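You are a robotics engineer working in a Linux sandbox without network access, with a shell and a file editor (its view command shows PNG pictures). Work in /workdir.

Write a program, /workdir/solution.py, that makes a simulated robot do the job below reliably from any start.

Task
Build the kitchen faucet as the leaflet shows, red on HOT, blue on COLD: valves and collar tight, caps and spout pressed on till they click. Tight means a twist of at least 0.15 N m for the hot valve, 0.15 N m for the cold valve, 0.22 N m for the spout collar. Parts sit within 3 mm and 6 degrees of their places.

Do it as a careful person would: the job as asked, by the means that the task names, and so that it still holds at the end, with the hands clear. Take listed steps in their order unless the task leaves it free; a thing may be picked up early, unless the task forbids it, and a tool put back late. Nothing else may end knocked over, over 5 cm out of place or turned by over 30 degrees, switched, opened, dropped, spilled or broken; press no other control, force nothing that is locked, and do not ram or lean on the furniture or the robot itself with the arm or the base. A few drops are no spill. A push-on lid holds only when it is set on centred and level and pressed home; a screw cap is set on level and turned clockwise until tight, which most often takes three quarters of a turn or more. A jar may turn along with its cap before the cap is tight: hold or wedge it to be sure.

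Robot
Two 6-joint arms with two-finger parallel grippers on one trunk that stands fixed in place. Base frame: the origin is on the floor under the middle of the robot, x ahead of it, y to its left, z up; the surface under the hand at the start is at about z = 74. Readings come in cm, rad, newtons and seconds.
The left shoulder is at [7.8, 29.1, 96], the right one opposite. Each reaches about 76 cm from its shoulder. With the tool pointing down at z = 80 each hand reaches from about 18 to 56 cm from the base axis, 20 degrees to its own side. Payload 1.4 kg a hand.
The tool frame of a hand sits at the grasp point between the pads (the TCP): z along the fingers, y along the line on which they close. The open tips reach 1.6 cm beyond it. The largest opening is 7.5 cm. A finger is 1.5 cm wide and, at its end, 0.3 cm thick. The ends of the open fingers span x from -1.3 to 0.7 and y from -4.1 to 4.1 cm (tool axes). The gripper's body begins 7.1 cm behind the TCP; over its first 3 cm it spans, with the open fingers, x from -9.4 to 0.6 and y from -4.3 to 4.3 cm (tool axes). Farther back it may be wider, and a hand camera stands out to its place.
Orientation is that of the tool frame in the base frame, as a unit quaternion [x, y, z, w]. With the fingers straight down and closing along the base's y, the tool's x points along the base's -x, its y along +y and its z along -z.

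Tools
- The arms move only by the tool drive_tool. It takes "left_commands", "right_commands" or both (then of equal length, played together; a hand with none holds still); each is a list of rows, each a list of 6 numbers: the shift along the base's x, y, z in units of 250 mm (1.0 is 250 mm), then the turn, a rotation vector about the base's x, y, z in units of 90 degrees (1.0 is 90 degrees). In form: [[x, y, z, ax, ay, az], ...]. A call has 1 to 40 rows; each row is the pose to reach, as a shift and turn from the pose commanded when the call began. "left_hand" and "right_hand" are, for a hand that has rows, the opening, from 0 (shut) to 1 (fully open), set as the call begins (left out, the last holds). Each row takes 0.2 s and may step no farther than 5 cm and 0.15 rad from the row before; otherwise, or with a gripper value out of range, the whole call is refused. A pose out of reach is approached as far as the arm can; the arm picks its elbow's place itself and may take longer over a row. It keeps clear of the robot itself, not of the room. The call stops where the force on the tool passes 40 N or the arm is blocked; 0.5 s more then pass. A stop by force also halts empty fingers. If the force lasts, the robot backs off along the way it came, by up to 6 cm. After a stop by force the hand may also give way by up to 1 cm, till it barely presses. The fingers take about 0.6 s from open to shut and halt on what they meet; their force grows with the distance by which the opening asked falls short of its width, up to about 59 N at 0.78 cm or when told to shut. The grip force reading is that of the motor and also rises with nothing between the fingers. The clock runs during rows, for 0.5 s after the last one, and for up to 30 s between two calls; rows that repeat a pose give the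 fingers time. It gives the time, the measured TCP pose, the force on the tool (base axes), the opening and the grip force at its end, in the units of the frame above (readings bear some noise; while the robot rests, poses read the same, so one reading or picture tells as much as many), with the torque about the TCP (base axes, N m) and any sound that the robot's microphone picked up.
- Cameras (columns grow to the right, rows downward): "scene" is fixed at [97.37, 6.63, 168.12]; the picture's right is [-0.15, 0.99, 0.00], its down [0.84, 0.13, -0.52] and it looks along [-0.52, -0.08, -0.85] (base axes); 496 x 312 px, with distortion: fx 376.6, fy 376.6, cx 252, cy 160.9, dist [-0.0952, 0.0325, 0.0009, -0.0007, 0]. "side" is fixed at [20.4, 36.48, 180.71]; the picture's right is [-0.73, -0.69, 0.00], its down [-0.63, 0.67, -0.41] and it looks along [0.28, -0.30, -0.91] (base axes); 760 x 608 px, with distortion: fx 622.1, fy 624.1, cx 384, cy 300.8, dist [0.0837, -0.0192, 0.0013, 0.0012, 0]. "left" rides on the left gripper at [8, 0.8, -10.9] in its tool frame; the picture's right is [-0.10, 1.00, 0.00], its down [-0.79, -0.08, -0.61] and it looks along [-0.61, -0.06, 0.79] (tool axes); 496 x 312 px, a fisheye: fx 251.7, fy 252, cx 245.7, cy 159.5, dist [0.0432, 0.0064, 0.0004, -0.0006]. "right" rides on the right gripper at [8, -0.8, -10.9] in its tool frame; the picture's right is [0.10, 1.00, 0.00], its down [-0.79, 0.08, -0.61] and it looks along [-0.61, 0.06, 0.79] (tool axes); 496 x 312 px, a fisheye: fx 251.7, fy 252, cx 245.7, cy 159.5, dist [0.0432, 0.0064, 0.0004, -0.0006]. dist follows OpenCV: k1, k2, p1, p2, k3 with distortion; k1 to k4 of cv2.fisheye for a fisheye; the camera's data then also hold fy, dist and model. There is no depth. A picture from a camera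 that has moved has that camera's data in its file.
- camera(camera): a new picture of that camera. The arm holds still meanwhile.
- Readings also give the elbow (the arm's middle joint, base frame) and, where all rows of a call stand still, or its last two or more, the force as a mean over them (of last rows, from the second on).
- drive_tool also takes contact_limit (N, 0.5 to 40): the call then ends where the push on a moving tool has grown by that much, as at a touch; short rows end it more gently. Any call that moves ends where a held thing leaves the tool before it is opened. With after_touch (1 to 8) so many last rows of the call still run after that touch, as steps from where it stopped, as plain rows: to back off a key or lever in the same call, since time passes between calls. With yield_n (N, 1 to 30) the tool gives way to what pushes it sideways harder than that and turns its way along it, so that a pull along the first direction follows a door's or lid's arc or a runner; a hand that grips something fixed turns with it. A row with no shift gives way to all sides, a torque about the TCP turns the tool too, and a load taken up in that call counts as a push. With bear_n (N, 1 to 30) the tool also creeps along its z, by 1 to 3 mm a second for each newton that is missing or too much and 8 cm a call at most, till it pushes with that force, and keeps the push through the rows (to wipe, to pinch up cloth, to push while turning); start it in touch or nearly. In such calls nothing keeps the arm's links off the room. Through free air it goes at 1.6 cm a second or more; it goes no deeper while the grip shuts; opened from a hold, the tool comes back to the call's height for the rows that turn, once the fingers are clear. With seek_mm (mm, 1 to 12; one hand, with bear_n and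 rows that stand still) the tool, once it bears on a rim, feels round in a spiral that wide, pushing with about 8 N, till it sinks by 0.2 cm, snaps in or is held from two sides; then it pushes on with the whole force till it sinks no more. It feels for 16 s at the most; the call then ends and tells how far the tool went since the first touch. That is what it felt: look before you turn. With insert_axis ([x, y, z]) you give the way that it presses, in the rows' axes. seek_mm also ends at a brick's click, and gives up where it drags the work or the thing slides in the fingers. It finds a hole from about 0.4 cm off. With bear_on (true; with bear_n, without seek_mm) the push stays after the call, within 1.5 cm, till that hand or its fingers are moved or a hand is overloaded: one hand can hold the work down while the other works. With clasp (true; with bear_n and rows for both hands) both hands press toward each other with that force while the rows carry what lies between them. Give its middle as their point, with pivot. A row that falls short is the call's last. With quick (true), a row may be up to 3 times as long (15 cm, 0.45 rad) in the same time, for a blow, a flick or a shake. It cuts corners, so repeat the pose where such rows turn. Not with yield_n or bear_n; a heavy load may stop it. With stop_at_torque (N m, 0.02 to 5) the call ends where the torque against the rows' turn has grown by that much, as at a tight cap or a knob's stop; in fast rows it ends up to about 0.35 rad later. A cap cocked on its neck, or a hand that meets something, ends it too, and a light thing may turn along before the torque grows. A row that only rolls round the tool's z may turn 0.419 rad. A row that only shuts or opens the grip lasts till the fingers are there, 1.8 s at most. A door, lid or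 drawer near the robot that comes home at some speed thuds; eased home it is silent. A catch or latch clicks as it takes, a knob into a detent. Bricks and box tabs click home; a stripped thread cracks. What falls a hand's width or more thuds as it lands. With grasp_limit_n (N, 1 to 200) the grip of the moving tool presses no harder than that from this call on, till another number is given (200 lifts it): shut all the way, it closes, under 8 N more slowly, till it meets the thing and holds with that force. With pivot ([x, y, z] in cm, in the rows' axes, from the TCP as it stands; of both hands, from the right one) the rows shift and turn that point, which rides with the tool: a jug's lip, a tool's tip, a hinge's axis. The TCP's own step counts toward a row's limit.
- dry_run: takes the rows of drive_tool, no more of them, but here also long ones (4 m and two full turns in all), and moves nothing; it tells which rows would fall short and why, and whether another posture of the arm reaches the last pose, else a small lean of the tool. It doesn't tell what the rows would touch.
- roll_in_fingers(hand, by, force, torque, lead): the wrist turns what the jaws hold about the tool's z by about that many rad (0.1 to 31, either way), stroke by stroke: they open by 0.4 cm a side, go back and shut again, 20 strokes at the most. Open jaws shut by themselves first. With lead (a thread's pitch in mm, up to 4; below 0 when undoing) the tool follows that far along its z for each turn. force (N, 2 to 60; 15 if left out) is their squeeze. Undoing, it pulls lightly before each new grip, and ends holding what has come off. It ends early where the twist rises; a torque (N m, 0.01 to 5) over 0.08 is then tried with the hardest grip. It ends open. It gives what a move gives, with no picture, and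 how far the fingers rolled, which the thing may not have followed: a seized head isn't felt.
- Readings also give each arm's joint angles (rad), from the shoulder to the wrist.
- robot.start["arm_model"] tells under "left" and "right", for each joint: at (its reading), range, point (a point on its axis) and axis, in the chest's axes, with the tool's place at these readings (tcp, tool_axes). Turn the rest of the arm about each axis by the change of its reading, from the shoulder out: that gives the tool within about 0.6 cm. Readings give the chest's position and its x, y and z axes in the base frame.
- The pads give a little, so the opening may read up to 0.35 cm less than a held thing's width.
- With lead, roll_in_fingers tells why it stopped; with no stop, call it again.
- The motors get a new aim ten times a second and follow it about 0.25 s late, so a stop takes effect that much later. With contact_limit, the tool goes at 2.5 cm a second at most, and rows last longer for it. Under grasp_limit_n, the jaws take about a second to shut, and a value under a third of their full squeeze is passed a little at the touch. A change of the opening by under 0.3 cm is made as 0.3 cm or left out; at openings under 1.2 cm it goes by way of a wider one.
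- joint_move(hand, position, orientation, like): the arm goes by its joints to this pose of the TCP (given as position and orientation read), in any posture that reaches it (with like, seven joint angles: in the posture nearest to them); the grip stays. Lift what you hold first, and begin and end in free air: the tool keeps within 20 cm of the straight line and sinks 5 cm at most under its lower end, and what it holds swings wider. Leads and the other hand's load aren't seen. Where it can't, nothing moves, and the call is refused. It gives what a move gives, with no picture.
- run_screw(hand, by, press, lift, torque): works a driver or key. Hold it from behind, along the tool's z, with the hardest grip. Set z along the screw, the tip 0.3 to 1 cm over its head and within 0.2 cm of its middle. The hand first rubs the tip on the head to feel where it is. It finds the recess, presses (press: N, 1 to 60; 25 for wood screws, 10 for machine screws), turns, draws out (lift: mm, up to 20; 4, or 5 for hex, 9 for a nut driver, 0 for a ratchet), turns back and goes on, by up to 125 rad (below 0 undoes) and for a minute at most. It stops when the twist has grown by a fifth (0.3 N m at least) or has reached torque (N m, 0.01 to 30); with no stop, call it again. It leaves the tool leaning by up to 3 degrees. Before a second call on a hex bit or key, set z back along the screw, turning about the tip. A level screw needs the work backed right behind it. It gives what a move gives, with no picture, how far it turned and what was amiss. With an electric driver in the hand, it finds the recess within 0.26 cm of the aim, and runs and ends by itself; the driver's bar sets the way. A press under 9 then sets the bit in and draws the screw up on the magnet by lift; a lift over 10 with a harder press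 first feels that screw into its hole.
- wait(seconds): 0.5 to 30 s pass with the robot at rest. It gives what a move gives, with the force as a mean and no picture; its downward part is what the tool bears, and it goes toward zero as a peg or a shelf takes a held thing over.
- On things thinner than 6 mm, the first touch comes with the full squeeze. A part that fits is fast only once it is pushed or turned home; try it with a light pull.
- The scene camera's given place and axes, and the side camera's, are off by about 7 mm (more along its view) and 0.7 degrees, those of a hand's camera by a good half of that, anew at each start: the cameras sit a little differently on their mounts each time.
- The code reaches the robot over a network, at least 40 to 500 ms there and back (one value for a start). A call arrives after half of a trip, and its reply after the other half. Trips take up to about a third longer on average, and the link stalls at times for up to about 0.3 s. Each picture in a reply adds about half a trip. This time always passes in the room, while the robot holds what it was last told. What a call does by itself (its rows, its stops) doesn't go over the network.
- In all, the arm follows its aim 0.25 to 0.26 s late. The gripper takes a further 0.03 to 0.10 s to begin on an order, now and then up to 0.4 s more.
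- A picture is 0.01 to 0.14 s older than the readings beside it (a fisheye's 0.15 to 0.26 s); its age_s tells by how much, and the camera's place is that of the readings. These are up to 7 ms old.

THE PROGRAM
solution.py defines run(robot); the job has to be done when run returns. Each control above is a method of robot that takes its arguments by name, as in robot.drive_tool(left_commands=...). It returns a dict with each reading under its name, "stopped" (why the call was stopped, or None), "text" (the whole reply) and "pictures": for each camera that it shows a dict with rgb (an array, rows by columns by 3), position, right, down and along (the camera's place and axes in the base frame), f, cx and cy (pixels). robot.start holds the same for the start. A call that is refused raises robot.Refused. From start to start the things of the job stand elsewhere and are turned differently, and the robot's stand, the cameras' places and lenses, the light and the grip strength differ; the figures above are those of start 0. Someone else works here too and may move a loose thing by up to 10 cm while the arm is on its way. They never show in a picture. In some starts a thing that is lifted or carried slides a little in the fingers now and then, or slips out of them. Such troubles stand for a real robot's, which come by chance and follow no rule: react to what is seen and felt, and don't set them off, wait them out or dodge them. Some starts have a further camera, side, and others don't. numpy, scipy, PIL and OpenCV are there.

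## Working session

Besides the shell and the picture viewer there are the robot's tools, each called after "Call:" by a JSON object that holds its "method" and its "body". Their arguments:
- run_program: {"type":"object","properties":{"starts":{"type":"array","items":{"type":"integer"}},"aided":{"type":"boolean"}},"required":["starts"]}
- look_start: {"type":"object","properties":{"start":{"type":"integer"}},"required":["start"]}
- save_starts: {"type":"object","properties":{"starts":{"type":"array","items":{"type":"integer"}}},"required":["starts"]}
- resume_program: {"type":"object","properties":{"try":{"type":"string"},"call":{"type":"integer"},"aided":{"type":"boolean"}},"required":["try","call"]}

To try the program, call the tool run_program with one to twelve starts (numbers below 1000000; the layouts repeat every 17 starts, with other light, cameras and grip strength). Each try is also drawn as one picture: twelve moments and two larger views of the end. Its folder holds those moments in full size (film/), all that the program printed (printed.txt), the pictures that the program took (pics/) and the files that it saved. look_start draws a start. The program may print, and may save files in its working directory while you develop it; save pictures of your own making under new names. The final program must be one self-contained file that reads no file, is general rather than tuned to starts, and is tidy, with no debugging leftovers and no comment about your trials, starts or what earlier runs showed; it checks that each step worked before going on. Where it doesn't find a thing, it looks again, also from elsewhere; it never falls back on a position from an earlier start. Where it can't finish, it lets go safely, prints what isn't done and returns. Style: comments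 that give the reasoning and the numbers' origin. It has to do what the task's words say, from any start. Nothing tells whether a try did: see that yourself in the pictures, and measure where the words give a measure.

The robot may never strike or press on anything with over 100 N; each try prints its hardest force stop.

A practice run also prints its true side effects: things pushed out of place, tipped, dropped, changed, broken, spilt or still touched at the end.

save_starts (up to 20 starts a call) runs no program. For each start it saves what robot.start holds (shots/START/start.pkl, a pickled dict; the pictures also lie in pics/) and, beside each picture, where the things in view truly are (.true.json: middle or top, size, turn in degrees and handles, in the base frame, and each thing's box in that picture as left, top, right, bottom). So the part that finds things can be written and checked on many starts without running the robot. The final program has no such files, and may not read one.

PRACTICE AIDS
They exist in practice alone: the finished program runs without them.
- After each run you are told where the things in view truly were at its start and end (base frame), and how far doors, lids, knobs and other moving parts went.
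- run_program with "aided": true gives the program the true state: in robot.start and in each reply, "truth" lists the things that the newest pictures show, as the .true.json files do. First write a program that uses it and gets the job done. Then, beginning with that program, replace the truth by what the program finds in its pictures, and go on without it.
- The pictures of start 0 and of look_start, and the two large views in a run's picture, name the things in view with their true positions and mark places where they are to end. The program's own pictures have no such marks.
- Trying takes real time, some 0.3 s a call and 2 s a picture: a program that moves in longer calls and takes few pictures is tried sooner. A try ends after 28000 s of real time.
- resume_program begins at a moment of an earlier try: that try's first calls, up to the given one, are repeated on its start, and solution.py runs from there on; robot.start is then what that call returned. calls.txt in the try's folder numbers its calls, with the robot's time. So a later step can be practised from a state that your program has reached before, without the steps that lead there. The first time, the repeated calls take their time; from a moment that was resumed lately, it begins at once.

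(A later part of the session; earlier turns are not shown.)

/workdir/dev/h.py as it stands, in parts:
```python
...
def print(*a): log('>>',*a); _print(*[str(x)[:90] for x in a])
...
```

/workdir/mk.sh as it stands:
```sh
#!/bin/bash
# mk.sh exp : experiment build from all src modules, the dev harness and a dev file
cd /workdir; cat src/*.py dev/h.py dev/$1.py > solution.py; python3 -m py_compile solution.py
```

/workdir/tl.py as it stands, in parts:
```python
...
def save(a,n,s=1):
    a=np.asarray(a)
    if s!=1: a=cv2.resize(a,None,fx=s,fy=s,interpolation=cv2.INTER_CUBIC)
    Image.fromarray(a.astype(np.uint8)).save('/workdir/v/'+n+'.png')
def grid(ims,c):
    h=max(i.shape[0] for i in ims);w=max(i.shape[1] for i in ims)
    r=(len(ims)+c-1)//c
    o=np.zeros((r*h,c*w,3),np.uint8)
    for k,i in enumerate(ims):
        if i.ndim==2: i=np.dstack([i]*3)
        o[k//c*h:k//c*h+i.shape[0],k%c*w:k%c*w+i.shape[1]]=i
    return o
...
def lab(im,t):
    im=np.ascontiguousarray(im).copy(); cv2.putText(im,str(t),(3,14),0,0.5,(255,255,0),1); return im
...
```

View /workdir/v/s.png

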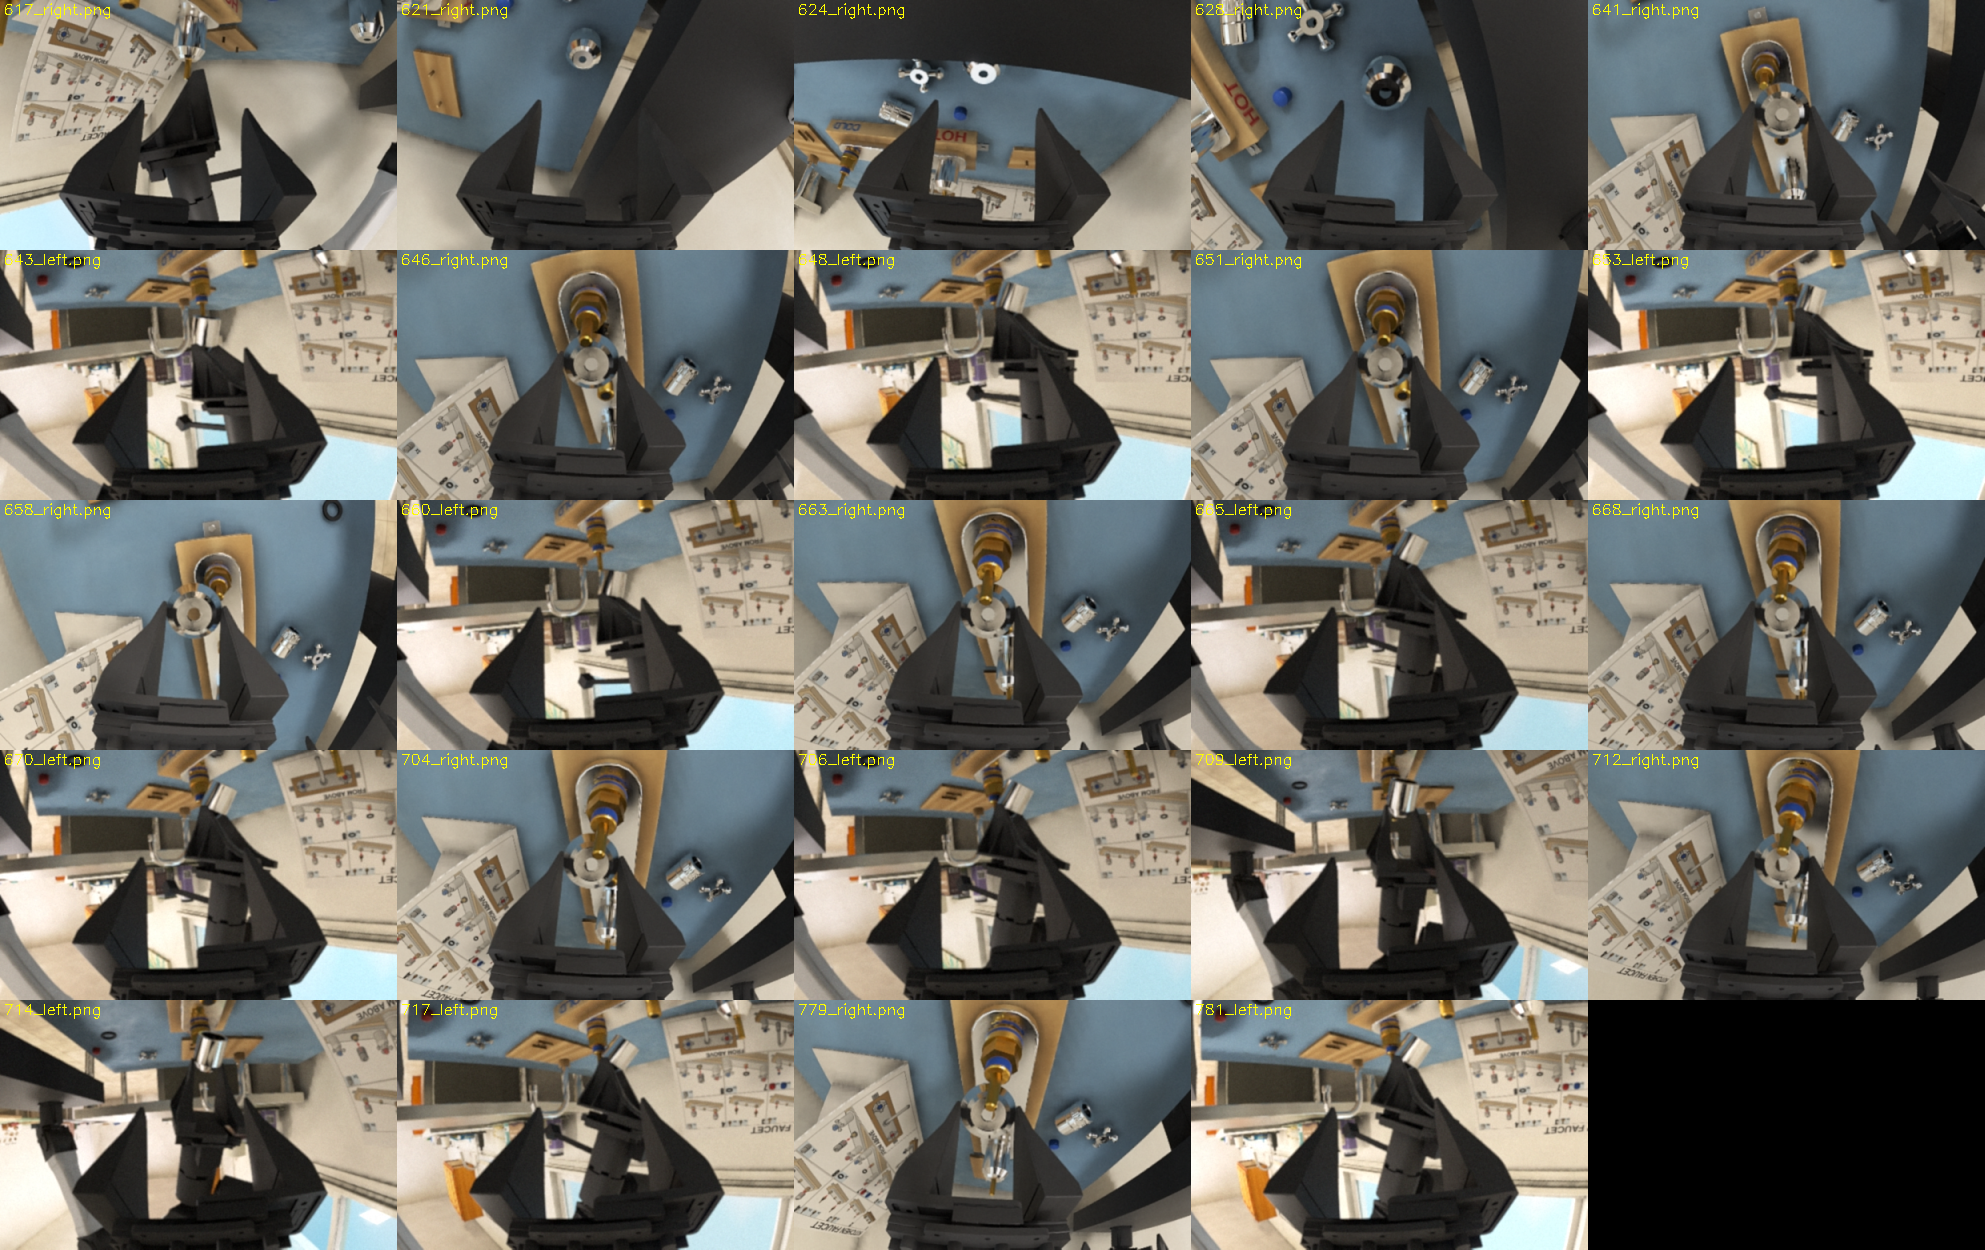

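```bash
cd /workdir; python3 - <<E
from dv import *
from PIL import Image
fs=sorted(glob.glob('runs/042_start135/pics/*.png'),key=lambda f:int(os.path.basename(f).split('_')[0]))
print([os.path.basename(f)[:-4] for f in fs][-150:])
E
awk '$2>1950 && $2<2300' runs/042_start135/calls.txt | awk '{printf "%s:%s:%s ", $1,$2,substr($4,1,1)}' | cut -c1-3000
```

```text
['792_right', '794_left', '797_right', '799_left', '802_right', '804_left', '824_right', '826_left', '830_left', '833_left', '837_left', '846_left', '848_right', '851_left', '853_right', '868_left', '870_right', '874_right', '877_right', '881_right', '891_right', '893_left', '896_right', '898_left', '917_right', '919_left', '923_left', '926_left', '930_left', '947_left', '949_right', '952_left', '954_right', '980_left', '982_right', '987_left', '990_left', '1009_left', '1012_right', '1016_left', '1019_left', '1023_left', '1033_left', '1035_right', '1038_left', '1040_right', '1043_left', '1045_right', '1068_left', '1071_right', '1185_right', '1188_right', '1192_right', '1202_right', '1204_left', '1207_left', '1210_right', '1212_left', '1215_left', '1218_right', '1220_left', '1223_left', '1226_right', '1228_left', '1231_left', '1300_right', '1302_left', '1307_right', '1310_right', '1313_right', '1316_right', '1319_right', '1324_right', '1327_right', '1330_right', '1333_right', '1336_right', '1339_right', '1343_left', '1346_left', '1349_left', '1352_left', '1355_left', '1358_left', '1361_left', '1364_left', '1367_left', '1370_left', '1373_left', '1377_right', '1380_right', '1383_right', '1387_right', '1390_right', '1393_right', '1396_right', '1399_right', '1402_right', '1405_right', '1408_right', '1411_right', '1414_right', '1417_right', '1420_right', '1423_right', '1427_left', '1430_left', '1433_left', '1436_left',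 '1439_left', '1442_left', '1445_left', '1448_left', '1451_left', '1455_left', '1458_left', '1461_left', '1464_left', '1468_right', '1471_right', '1474_right', '1477_right', '1480_right', '1483_right', '1486_right', '1489_right', '1492_right', '1495_right', '1498_right', '1501_right', '1504_right', '1507_right', '1511_right', '1514_right', '1518_left', '1521_left', '1524_left', '1527_left', '1530_left', '1533_left', '1536_left', '1539_left', '1542_left', '1545_left', '1548_left', '1551_left', '1554_left', '1558_right', '1561_right', '1564_right']
1099:1952.7:d 1100:1953.7:d 1101:1954.9:d 1102:1957.8:d 1103:1959.5:d 1104:1962.5:d 1105:1963.5:d 1106:1964.7:d 1107:1967.6:d 1108:1969.3:d 1109:1972.2:d 1110:1973.8:d 1111:1975.4:d 1112:1977.1:d 1113:1978.7:d 1114:1979.7:d 1115:1981.0:d 1116:1982.4:d 1117:1987.1:d 1118:1989.9:d 1119:1991.3:w 1120:1991.6:c 1121:1995.7:d 1122:1997.0:w 1123:1997.4:c 1124:2002.2:d 1125:2005.3:d 1126:2006.6:w 1127:2006.9:c 1128:2011.0:d 1129:2012.0:d 1130:2014.2:d 1131:2015.9:d 1132:2023.7:d 1133:2024.7:d 1134:2028.8:d 1135:2030.1:d 1136:2031.4:w 1137:2031.8:c 1138:2033.2:w 1139:2033.6:c 1140:2035.7:d 1141:2037.0:w 1142:2037.3:c 1143:2040.2:d 1144:2041.6:w 1145:2041.9:c 1146:2043.3:w 1147:2043.7:c 1148:2045.8:d 1149:2047.1:w 1150:2047.4:c 1151:2049.6:d 1152:2050.8:w 1153:2051.2:c 1154:2052.6:w 1155:2053.0:c 1156:2055.1:d 1157:2056.4:w 1158:2056.7:c 1159:2058.9:d 1160:2060.2:w 1161:2060.6:c 1162:2062.0:w 1163:2062.4:c 1164:2064.5:d 1165:2065.8:w 1166:2066.2:c 1167:2068.2:d 1168:2069.2:d 1169:2070.4:d 1170:2071.7:d 1171:2072.9:d 1172:2074.1:d 1173:2075.3:d 1174:2076.6:d 1175:2077.8:d 1176:2079.0:d 1177:2080.3:d 1178:2081.5:d 1179:2082.7:d 1180:2083.9:d 1181:2085.2:d 1182:2086.4:d 1183:2087.7:d 1184:2088.9:d 1185:2090.1:d 1186:2091.3:d 1187:2092.5:d 1188:2093.8:d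 1189:2095.0:d 1190:2096.3:d 1191:2097.6:d 1192:2098.8:d 1193:2100.1:d 1194:2101.3:d 1195:2102.5:d 1196:2103.8:d 1197:2105.0:d 1198:2106.3:d 1199:2107.3:d 1200:2110.5:d 1201:2111.6:d 1202:2112.8:d 1203:2114.0:d 1204:2115.2:d 1205:2116.5:d 1206:2117.7:d 1207:2119.0:d 1208:2120.2:d 1209:2121.4:d 1210:2122.7:d 1211:2123.9:d 1212:2125.2:d 1213:2126.4:d 1214:2127.6:d 1215:2128.8:d 1216:2130.1:d 1217:2131.3:d 1218:2132.6:d 1219:2133.8:d 1220:2135.1:d 1221:2136.4:d 1222:2137.6:d 1223:2138.8:d 1224:2140.0:d 1225:2141.2:d 1226:2142.5:d 1227:2143.7:d 1228:2144.9:d 1229:2146.1:d 1230:2147.3:d 1231:2148.7:d 1232:2151.0:d 1233:2152.3:w 1234:2152.7:c 1235:2154.2:w 1236:2154.5:c 1237:2159.4:d 1238:2160.9:d 1239:2162.2:d 1240:2163.5:w 1241:2163.8:c 1242:2167.5:d 1243:2168.9:w 1244:2169.2:c 1245:2172.6:d 1246:2173.9:w 1247:2174.2:c 1248:2175.9:d 1249:2177.2:w 1250:2177.6:c 1251:2179.1:d 1252:2180.4:w 1253:2180.7:c 1254:2182.8:d 1255:2183.8:d 1256:2185.2:w 1257:2185.5:c 1258:2189.5:d 1259:2190.8:w 1260:2191.1:c 1261:2194.5:d 1262:2195.8:w 1263:2196.1:c 1264:2199.4:d 1265:2200.7:w 1266:2201.1:c 1267:2205.0:d 1268:2206.4:w 1269:2206.7:c 1270:2208.4:d 1271:2209.7:w 1272:2210.0:c 1273:2213.9:d 1274:2217.0:d 1275:2218.3:w 1276:2218.8:c 1277:2220.3:d 1278:2221.6:w 1279:2221.9:c 1280:2223.6:d 1281:2224.9:w 1282:2225.3:c 1283:2227.4:d 1284:2228.9:w 1285:2229.2:c 1286:2231.2:d 1287:2232.5:w 1288:2232.8:c 1289:2234.9:d 1290:2236.2:w 1291:2236.6:c 1292:2244.9:d 1293:2246.3:w 1294:2246.7:c 1295:2249.7:d 1296:2251.0:w 1297:2251.3:c 1298:2257.6:d 1299:2258.9:w 1300:2259.2:c 1301:2263.3:d 1302:2264.6:w 1303:2265.0:c 1304:2267.3:d 1305:2268.6:w 1306:2268.9:c 1307:2273.3:d 1308:2277.2:d 1309:2278.5:w 1310:2278.8:c 1311:2280.3:d 1312:2281.6:w 1313
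```

```bash
cd /workdir; python3 - <<E
from dv import *
from PIL import Image
ns='1185_right 1188_right 1192_right 1202_right 1204_left 1207_left 1210_right 1212_left 1215_left 1226_right 1228_left 1231_left 1300_right 1302_left 1307_right 1310_right'.split()
save(grid([lab(np.array(Image.open(f'runs/042_start135/pics/{n}.png').convert('RGB')),n) for n in ns],4),'s')
E
grep -n "SPOUT_BOARD\|SOCKET" src/*.py; sed -n 100,116p src/55_parts.py
```

```text
src/60_scene.py:14:SOCKET = shift(6.4, -3.0)
src/60_scene.py:15:SPOUT_BOARD = [block(np.eye(4), 10, 7.5, TABLE, BOARD_TOP), drum(SOCKET, 1.5, BOARD_TOP, 77.2),
src/60_scene.py:162:                + placed(self.spout_board, SPOUT_BOARD) + placed(self.valve_board, VALVE_BOARD))
src/60_scene.py:167:                + placed(self.spout_board, SPOUT_BOARD[1:2]) + [SHELF] + self.built)
src/60_scene.py:180:        for solid in (placed(self.spout_board, SPOUT_BOARD[:1]) + placed(self.valve_board, VALVE_BOARD[:1])
src/60_scene.py:205:        self.spout_board = view.best(board_pattern(SPOUT_BOARD), HALF_TURN, free, least, self.spout_board)
src/60_scene.py:206:        free &= ~over(placed(self.spout_board, SPOUT_BOARD), view.grid, 3)
src/60_scene.py:235:            guesses += [Thing(SPOUT, self.spout_board @ spin(Z, yaw) @ raised(SOCKET, BOARD_TOP)) for yaw in (0, math.pi)]
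# On end, its side mirrors whatever it stands on, but its rim stays pale.
COLLAR.patterns.append((COLLAR.rests[0], np.concatenate([
    ring(1.05, 1.65, 4.8, PALE, 1.0), ring(2.0, 3.0, 4.8, PALE, -0.7), ring(0, 0.8, 4.8, PALE, -0.3)])))
ARC_HEIGHT, ARC_RADIUS = 10.7, 5.5
SPOUT = Kind("spout", [
    Lathe([(0, 0, BRASS), (0.75, 0, BRASS), (0.75, 0.5, BLACK), (0.75, 0.8, BRASS)] + all_of(PALE, [
        (0.75, 2.2), (1.1, 2.2), (1.1, 3.25), (0.9, 3.25), (0.9, ARC_HEIGHT)])),
    Bend((-ARC_RADIUS, 0, ARC_HEIGHT), ARC_RADIUS, 0.9),
    Lathe(all_of(PALE, [(0, 8.7), (1.1, 8.7), (1.1, 10.2), (0.9, 10.2), (0.9, ARC_HEIGHT)]), shift(-2 * ARC_RADIUS))],
    [shift(z=1.0) @ spin(X, side * math.pi / 2) for side in (-1, 1)], 0.4, 2 * math.pi)
SPOUT_CORE = np.r_[[(0, 0, z) for z in (0.3, 1.2, 1.8, *range(3, 11))],      # along its middle line, the brass foot first
                   carry(shift(-ARC_RADIUS, 0, ARC_HEIGHT) @ spin(Y, -np.arange(0, 3.5, 0.18)), [(ARC_RADIUS, 0, 0)])[:, 0]]
SPIGOT = Shape(SPOUT.pieces[:1], (0, 0, 1.5), 1.5)      # the spout's straight piece, as a thing round its foot
COLOURS = {WASHER: [BRASS], HOT_VALVE: [BRASS, RED], COLD_VALVE: [BRASS, BLUE], HOT_CAP: [RED], COLD_CAP: [BLUE], SEAL: [BLACK]}
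SHOWY = [*COLOURS, SPOUT]      # the kinds that can be made out in any pose
PARTS = [WASHER, WASHER, HOT_VALVE, COLD_VALVE, SHROUD, SHROUD, HANDLE, HANDLE, HOT_CAP, COLD_CAP, SEAL, COLLAR, SPOUT]
```

View /workdir/v/s.png

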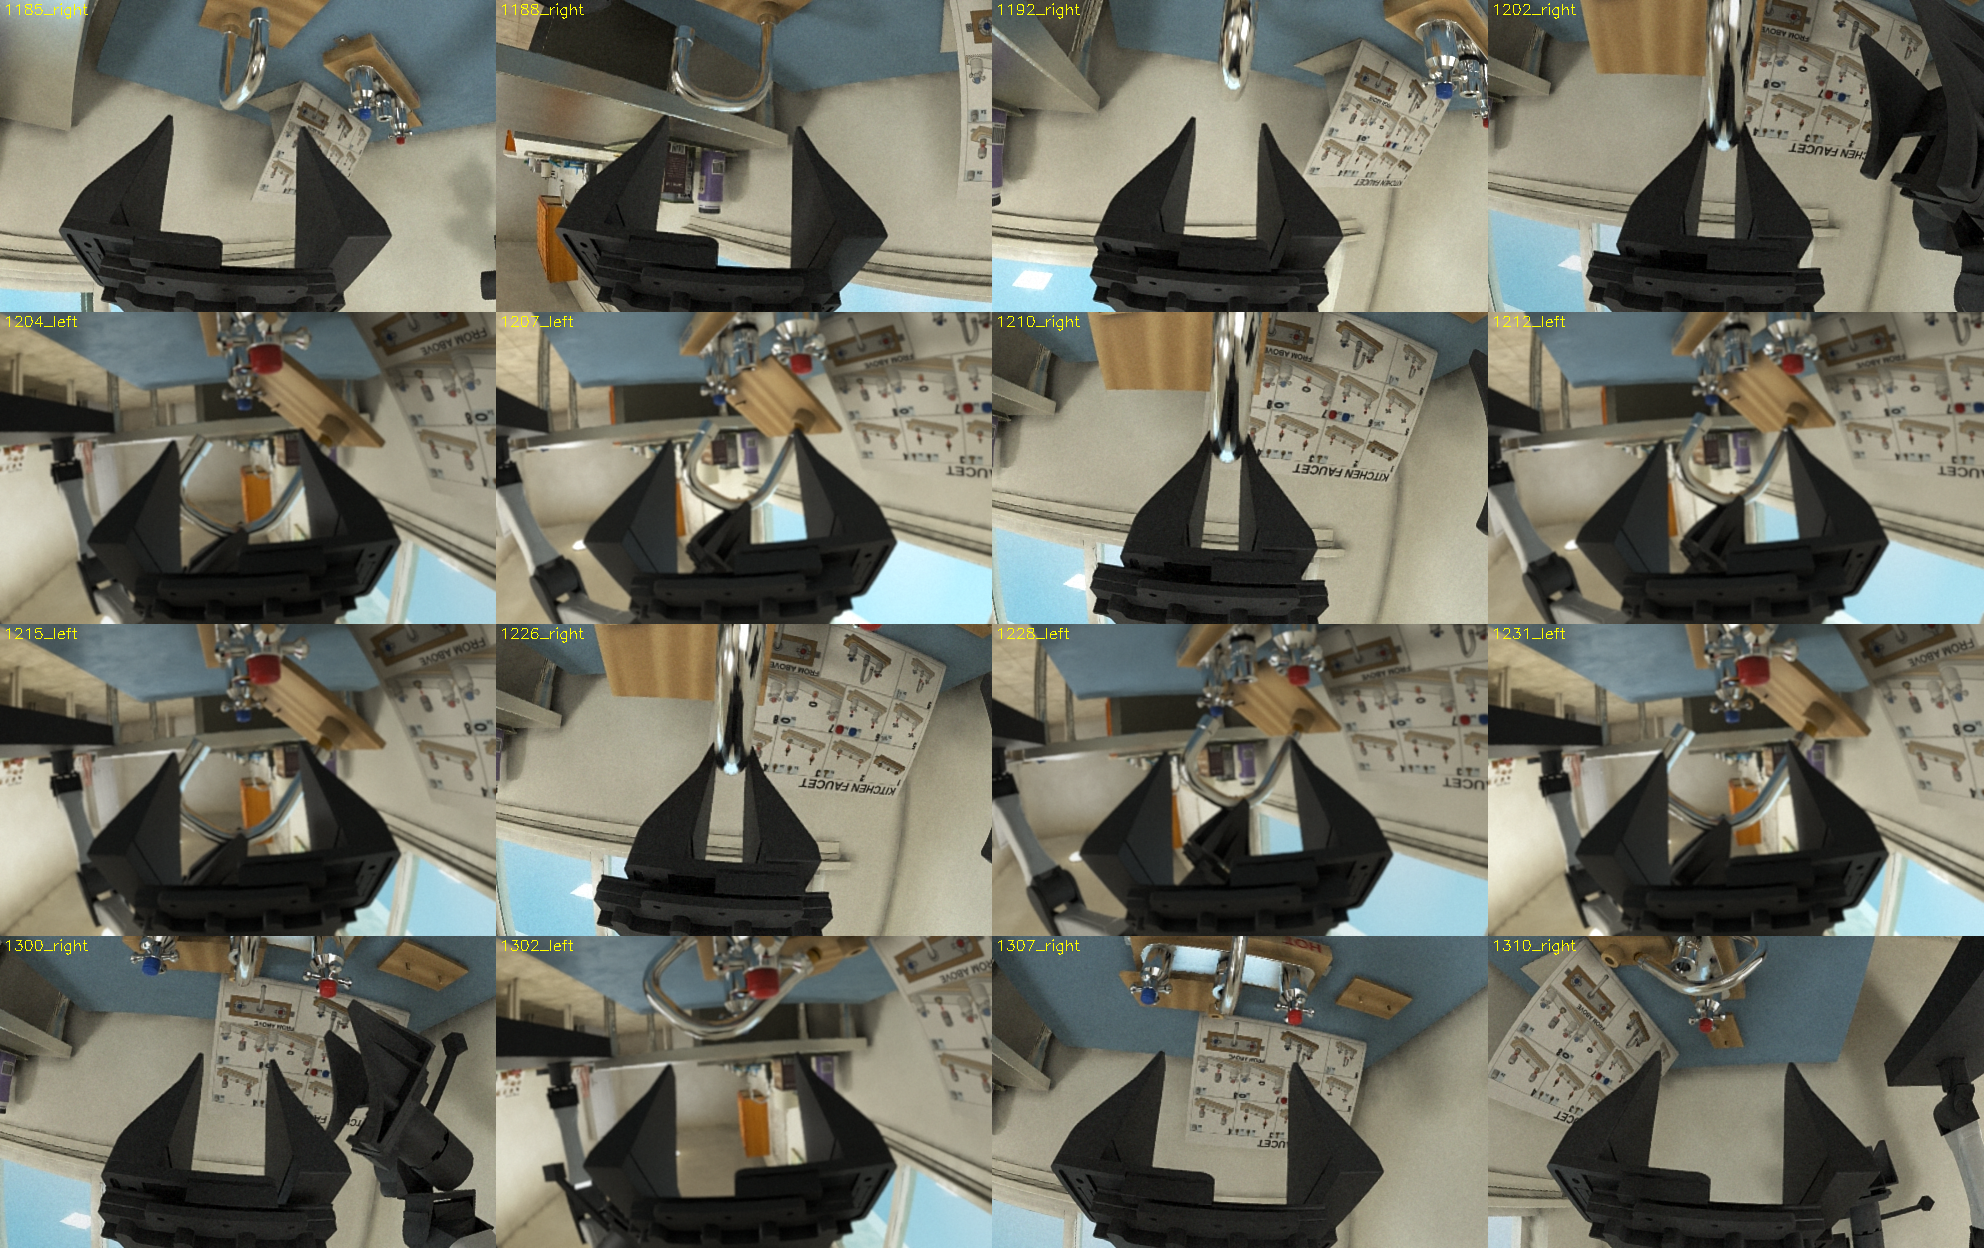

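```bash
cd /workdir; cat dev/g3.py; sed -n 80,140p dev/h.py; ./mk.sh g3
```

```text
FRESH[0]=True
run=guarded(run)
    return r
STROKES=[]; _screw=Job.screw
def screw(s,*a):
    try: return _screw(s,*a)
    finally: log('     strokes',*STROKES); STROKES.clear()
Job.screw=screw
def zof(a): return a.holding().pose[2,3] if a.held else carry(a.pose,[.13,0,TIP])[2]
Arm.send=send; _sink=Job.sink
def sink(s,arm,depth,push,*a,**k):
    SINK[0]=[f"{zof(arm):.2f}/{arm.reading('force')[2]:.0f}"]
    try: return _sink(s,arm,depth,push,*a,**k)
    finally: log(f'   sink {depth:.2f} {push}',*(SINK[0] if len(SINK[0])<14 else SINK[0][:3]+['..']+SINK[0][-10:]),'' if arm.held is None else f'foot {place_of(inverse(s.scene.faucet.pose)@arm.holding().pose)[:2]}'); SINK[0]=None
Job.sink=sink; _do=Job.do
def do(s,step): log('STEP',step.name); return _do(s,step)
Job.do=do
_print=print
def print(*a): log('>>',*a); _print(*[str(x)[:90] for x in a])
_survey=Job.survey; FRESH=[False]
def survey(j):
    f=f'/workdir/v/cache{START}.pkl'
    if os.path.exists(f) and not FRESH[0]: return restore(j,pickle.load(open(f,'rb')))
    _survey(j); log('survey',NP[0],'faucet',j.scene.faucet.pose[:2,3]-FAU,j.scene.hot_is_left,'missing',[k.name for k in j.scene.missing()],'cpu',round(time.process_time()))
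    log('loose',[(q.shape.name,round(float(q.rating),2)) for q in j.scene.loose])
    pickle.dump(state(j),open(f,'wb'))
Job.survey=survey; _init=Job.__init__
def init(j,robot):
    global J
    pickle.dump(dict(robot.start),open('start.pkl','wb')); _init(j,robot); J=j
Job.__init__=init
def begin(robot): j=Job(robot); j.survey(); return j
def guarded(f):
    def run(robot):
        try: f(robot)
        except Exception: x=traceback.format_exc(); log(x); _print(x[-200:])
        log('END cpu',round(time.process_time()),'MB',resource.getrusage(0).ru_maxrss//1024,'pics',NP[0])
    return run
traced(Job,'ease_down',lambda s,r,step,seal: f"{r.name} high {-unit(seal.pose[:3,2]*[1,1,0])} tool y {r.pose[:3,1]} tilt {tl(r.pose)}")
_press=Job.press
def press(s,arm,push):
    SINK[0]=[f"{zof(arm):.2f}/{arm.reading('force')[2]:.0f}"]; c=s.rig.clicks
    try: return _press(s,arm,push)
    finally: log(f'   press {push} click {s.rig.clicks-c}',*(SINK[0] if len(SINK[0])<16 else SINK[0][:4]+['..']+SINK[0][-11:]),f'foot {place_of(inverse(s.scene.faucet.pose)@arm.holding().pose)[:2]}'); SINK[0]=None
Job.press=press
_sq=Job.square_up
def square_up(s,step,spout):
    _tl=Job.try_looks
    def tlk(s,*a):
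        y=math.degrees(heading((inverse(s.goal(step,0))@spout.pose)[:,0])); r=_tl(s,*a)
        log('   square: believed',round(y,1),'pics',NP[0],'truth',[(t['yaw'],t['centre']) for t in TRUTH[0] if 'swan' in t['name']]); return r
    Job.try_looks=tlk; CTX[0]='square'
    try: return _sq(s,step,spout)
    finally: Job.try_looks=_tl; log('   square end',round(math.degrees(heading((inverse(s.goal(step,0))@spout.pose)[:,0])),1),SUP[0][-1])
Job.square_up=square_up

_shove=Job.shove
def shove(s,part,most):
    m0=part.middle; CTX[0]='shove'; r=_shove(s,part,most); log('   shove',part.shape.name,'most',round(most,1),r,'pic',NP[0],'from',m0,'by',part.middle-m0); return r
Job.shove=shove
_sf=Job.search_faucet
def search_faucet(s):
    before=list(s.scene.loose); m=[x.name for x in s.scene.missing()]; CTX[0]='faucet'; _sf(s)
```

Call:
{"method": "run_program", "body": {"starts": [143,135], "aided": true}}

```text
start 143: the program ran to its end; ended at 1908 s after 1236 calls; force stops 0; side effects: none; picture: runs/043_start143/film.png
truly, at the start (base frame, cm): jumper washer middle [33.4, 24.8, 75.4], turned 8.0 degrees; valve shroud middle [22.2, 10.2, 76.6], turned 2.0 degrees; cross handle middle [51.5, -15.0, 74.8], turned -171.0 degrees; jumper washer middle [31.8, 14.6, 75.4], turned -60.0 degrees; valve shroud middle [32.8, 36.4, 76.6], turned 98.0 degrees; cross handle middle [31.6, -36.7, 74.8], turned 120.0 degrees; spout seal middle [25.3, -23.2, 74.2], turned 2.0 degrees; hot valve middle [39.6, 13.6, 75.3], turned -172.0 degrees; hot index cap middle [19.8, -29.2, 74.8], turned -9.0 degrees; cold valve middle [24.5, 33.4, 75.3], turned 115.0 degrees; cold index cap middle [33.6, 7.2, 74.8], turned -135.0 degrees; spout collar middle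 [33.0, -2.5, 75.7], turned 41.0 degrees; swan neck spout middle [51.5, -39.1, 83.5], turned -90.0 degrees; valve board middle [46.5, 24.0, 75.2], turned -90.0 degrees; spout board middle [50.7, -36.1, 75.6], turned -90.0 degrees
truly, at the end (base frame, cm): jumper washer middle [43.5, 5.2, 80.2], turned -8.0 degrees; valve shroud middle [43.5, -15.1, 81.0], turned -61.0 degrees; cross handle middle [43.5, 5.2, 84.4], turned 2.0 degrees; jumper washer middle [43.5, -15.2, 80.2], turned -106.0 degrees; valve shroud middle [43.6, 5.2, 81.0], turned 66.0 degrees; cross handle middle [43.5, -15.1, 84.4], turned 89.0 degrees; spout seal middle [43.5, -5.0, 78.6], turned -4.0 degrees; hot valve middle [43.5, 5.2, 82.8], turned -105.0 degrees; hot index cap middle [43.5, 5.2, 86.0], turned -100.0 degrees; cold valve middle [43.5, -15.2, 82.8], turned 107.0 degrees; cold index cap middle [43.5, -15.2, 86.0], turned 179.0 degrees; spout collar middle [43.5, -5.0, 81.3], turned -152.0 degrees; swan neck spout middle [38.0, -5.1, 90.1], turned -89.0 degrees; valve board middle [46.5, 24.0, 75.2], turned -90.0 degrees; spout board middle [50.7, -36.0, 75.6], turned -90.0 degrees
Setback: stopped in row 9 (left hand): the held thing left the tool; the commanded pose is
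Setback: the fingers met something on their way to the shroud
Setback: the handle doesn't show where it should
Setback: the handle isn't where it was
The faucet is built.

start 135: the program ran to its end; ended at 2343 s after 1383 calls; force stops 0; side effects: none; picture: runs/043_start135/film.png
truly, at the start (base frame, cm): jumper washer middle [63.0, 21.3, 75.4], turned 58.0 degrees; valve shroud middle [39.8, 21.9, 76.6], turned -68.0 degrees; cross handle middle [41.3, -6.4, 74.8], turned 2.0 degrees; jumper washer middle [43.5, 29.5, 75.4], turned 111.0 degrees; valve shroud middle [41.1, 37.3, 76.6], turned 41.0 degrees; cross handle middle [33.6, -15.6, 74.8], turned -58.0 degrees; spout seal middle [32.7, -2.6, 74.2], turned -7.0 degrees; hot valve middle [54.5, 45.5, 75.3], turned 36.0 degrees; hot index cap middle [67.2, -10.7, 74.8], turned 96.0 degrees; cold valve middle [29.0, 20.0, 75.3], turned -94.0 degrees; cold index cap middle [39.1, 1.7, 74.8], turned 163.0 degrees; spout collar middle [39.6, 14.5, 75.7], turned -124.0 degrees; swan neck spout middle [56.9, -29.4, 83.5], turned -72.0 degrees; valve board middle [56.5, 34.0, 75.2], turned -90.0 degrees; spout board middle [55.2, -26.8, 75.6], turned -72.0 degrees
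truly, at the end (base frame, cm): jumper washer middle [53.6, -5.2, 80.2], turned 41.0 degrees; valve shroud middle [53.5, -5.2, 81.0], turned -55.0 degrees; cross handle middle [53.5, 15.1, 84.4], turned 92.0 degrees; jumper washer middle [53.5, 15.1, 80.2], turned 82.0 degrees; valve shroud middle [53.5, 15.2, 81.0], turned 10.0 degrees; cross handle middle [53.5, -5.2, 84.4], turned -92.0 degrees; spout seal middle [53.5, 5.0, 78.6], turned 15.0 degrees; hot valve middle [53.5, 15.1, 82.8], turned 164.0 degrees; hot index cap middle [53.5, 15.1, 86.0], turned 124.0 degrees; cold valve middle [53.5, -5.2, 82.8], turned 149.0 degrees; cold index cap middle [53.5, -5.2, 86.0], turned 146.0 degrees; spout collar middle [53.5, 5.0, 81.3], turned 152.0 degrees; swan neck spout middle [48.0, 5.1, 90.1], turned -91.0 degrees; spout board middle [54.9, -26.8, 75.6], turned -73.0 degrees; valve board middle [56.5, 34.0, 75.2], turned -90.0 degrees
truly, parts that move: tea box lid turns from 0 (shut) to 150 (open) degrees: -0 at the start, -0 to -0 on the way, -0 at the end
Setback: the washer isn't where it was
The faucet is built.
```

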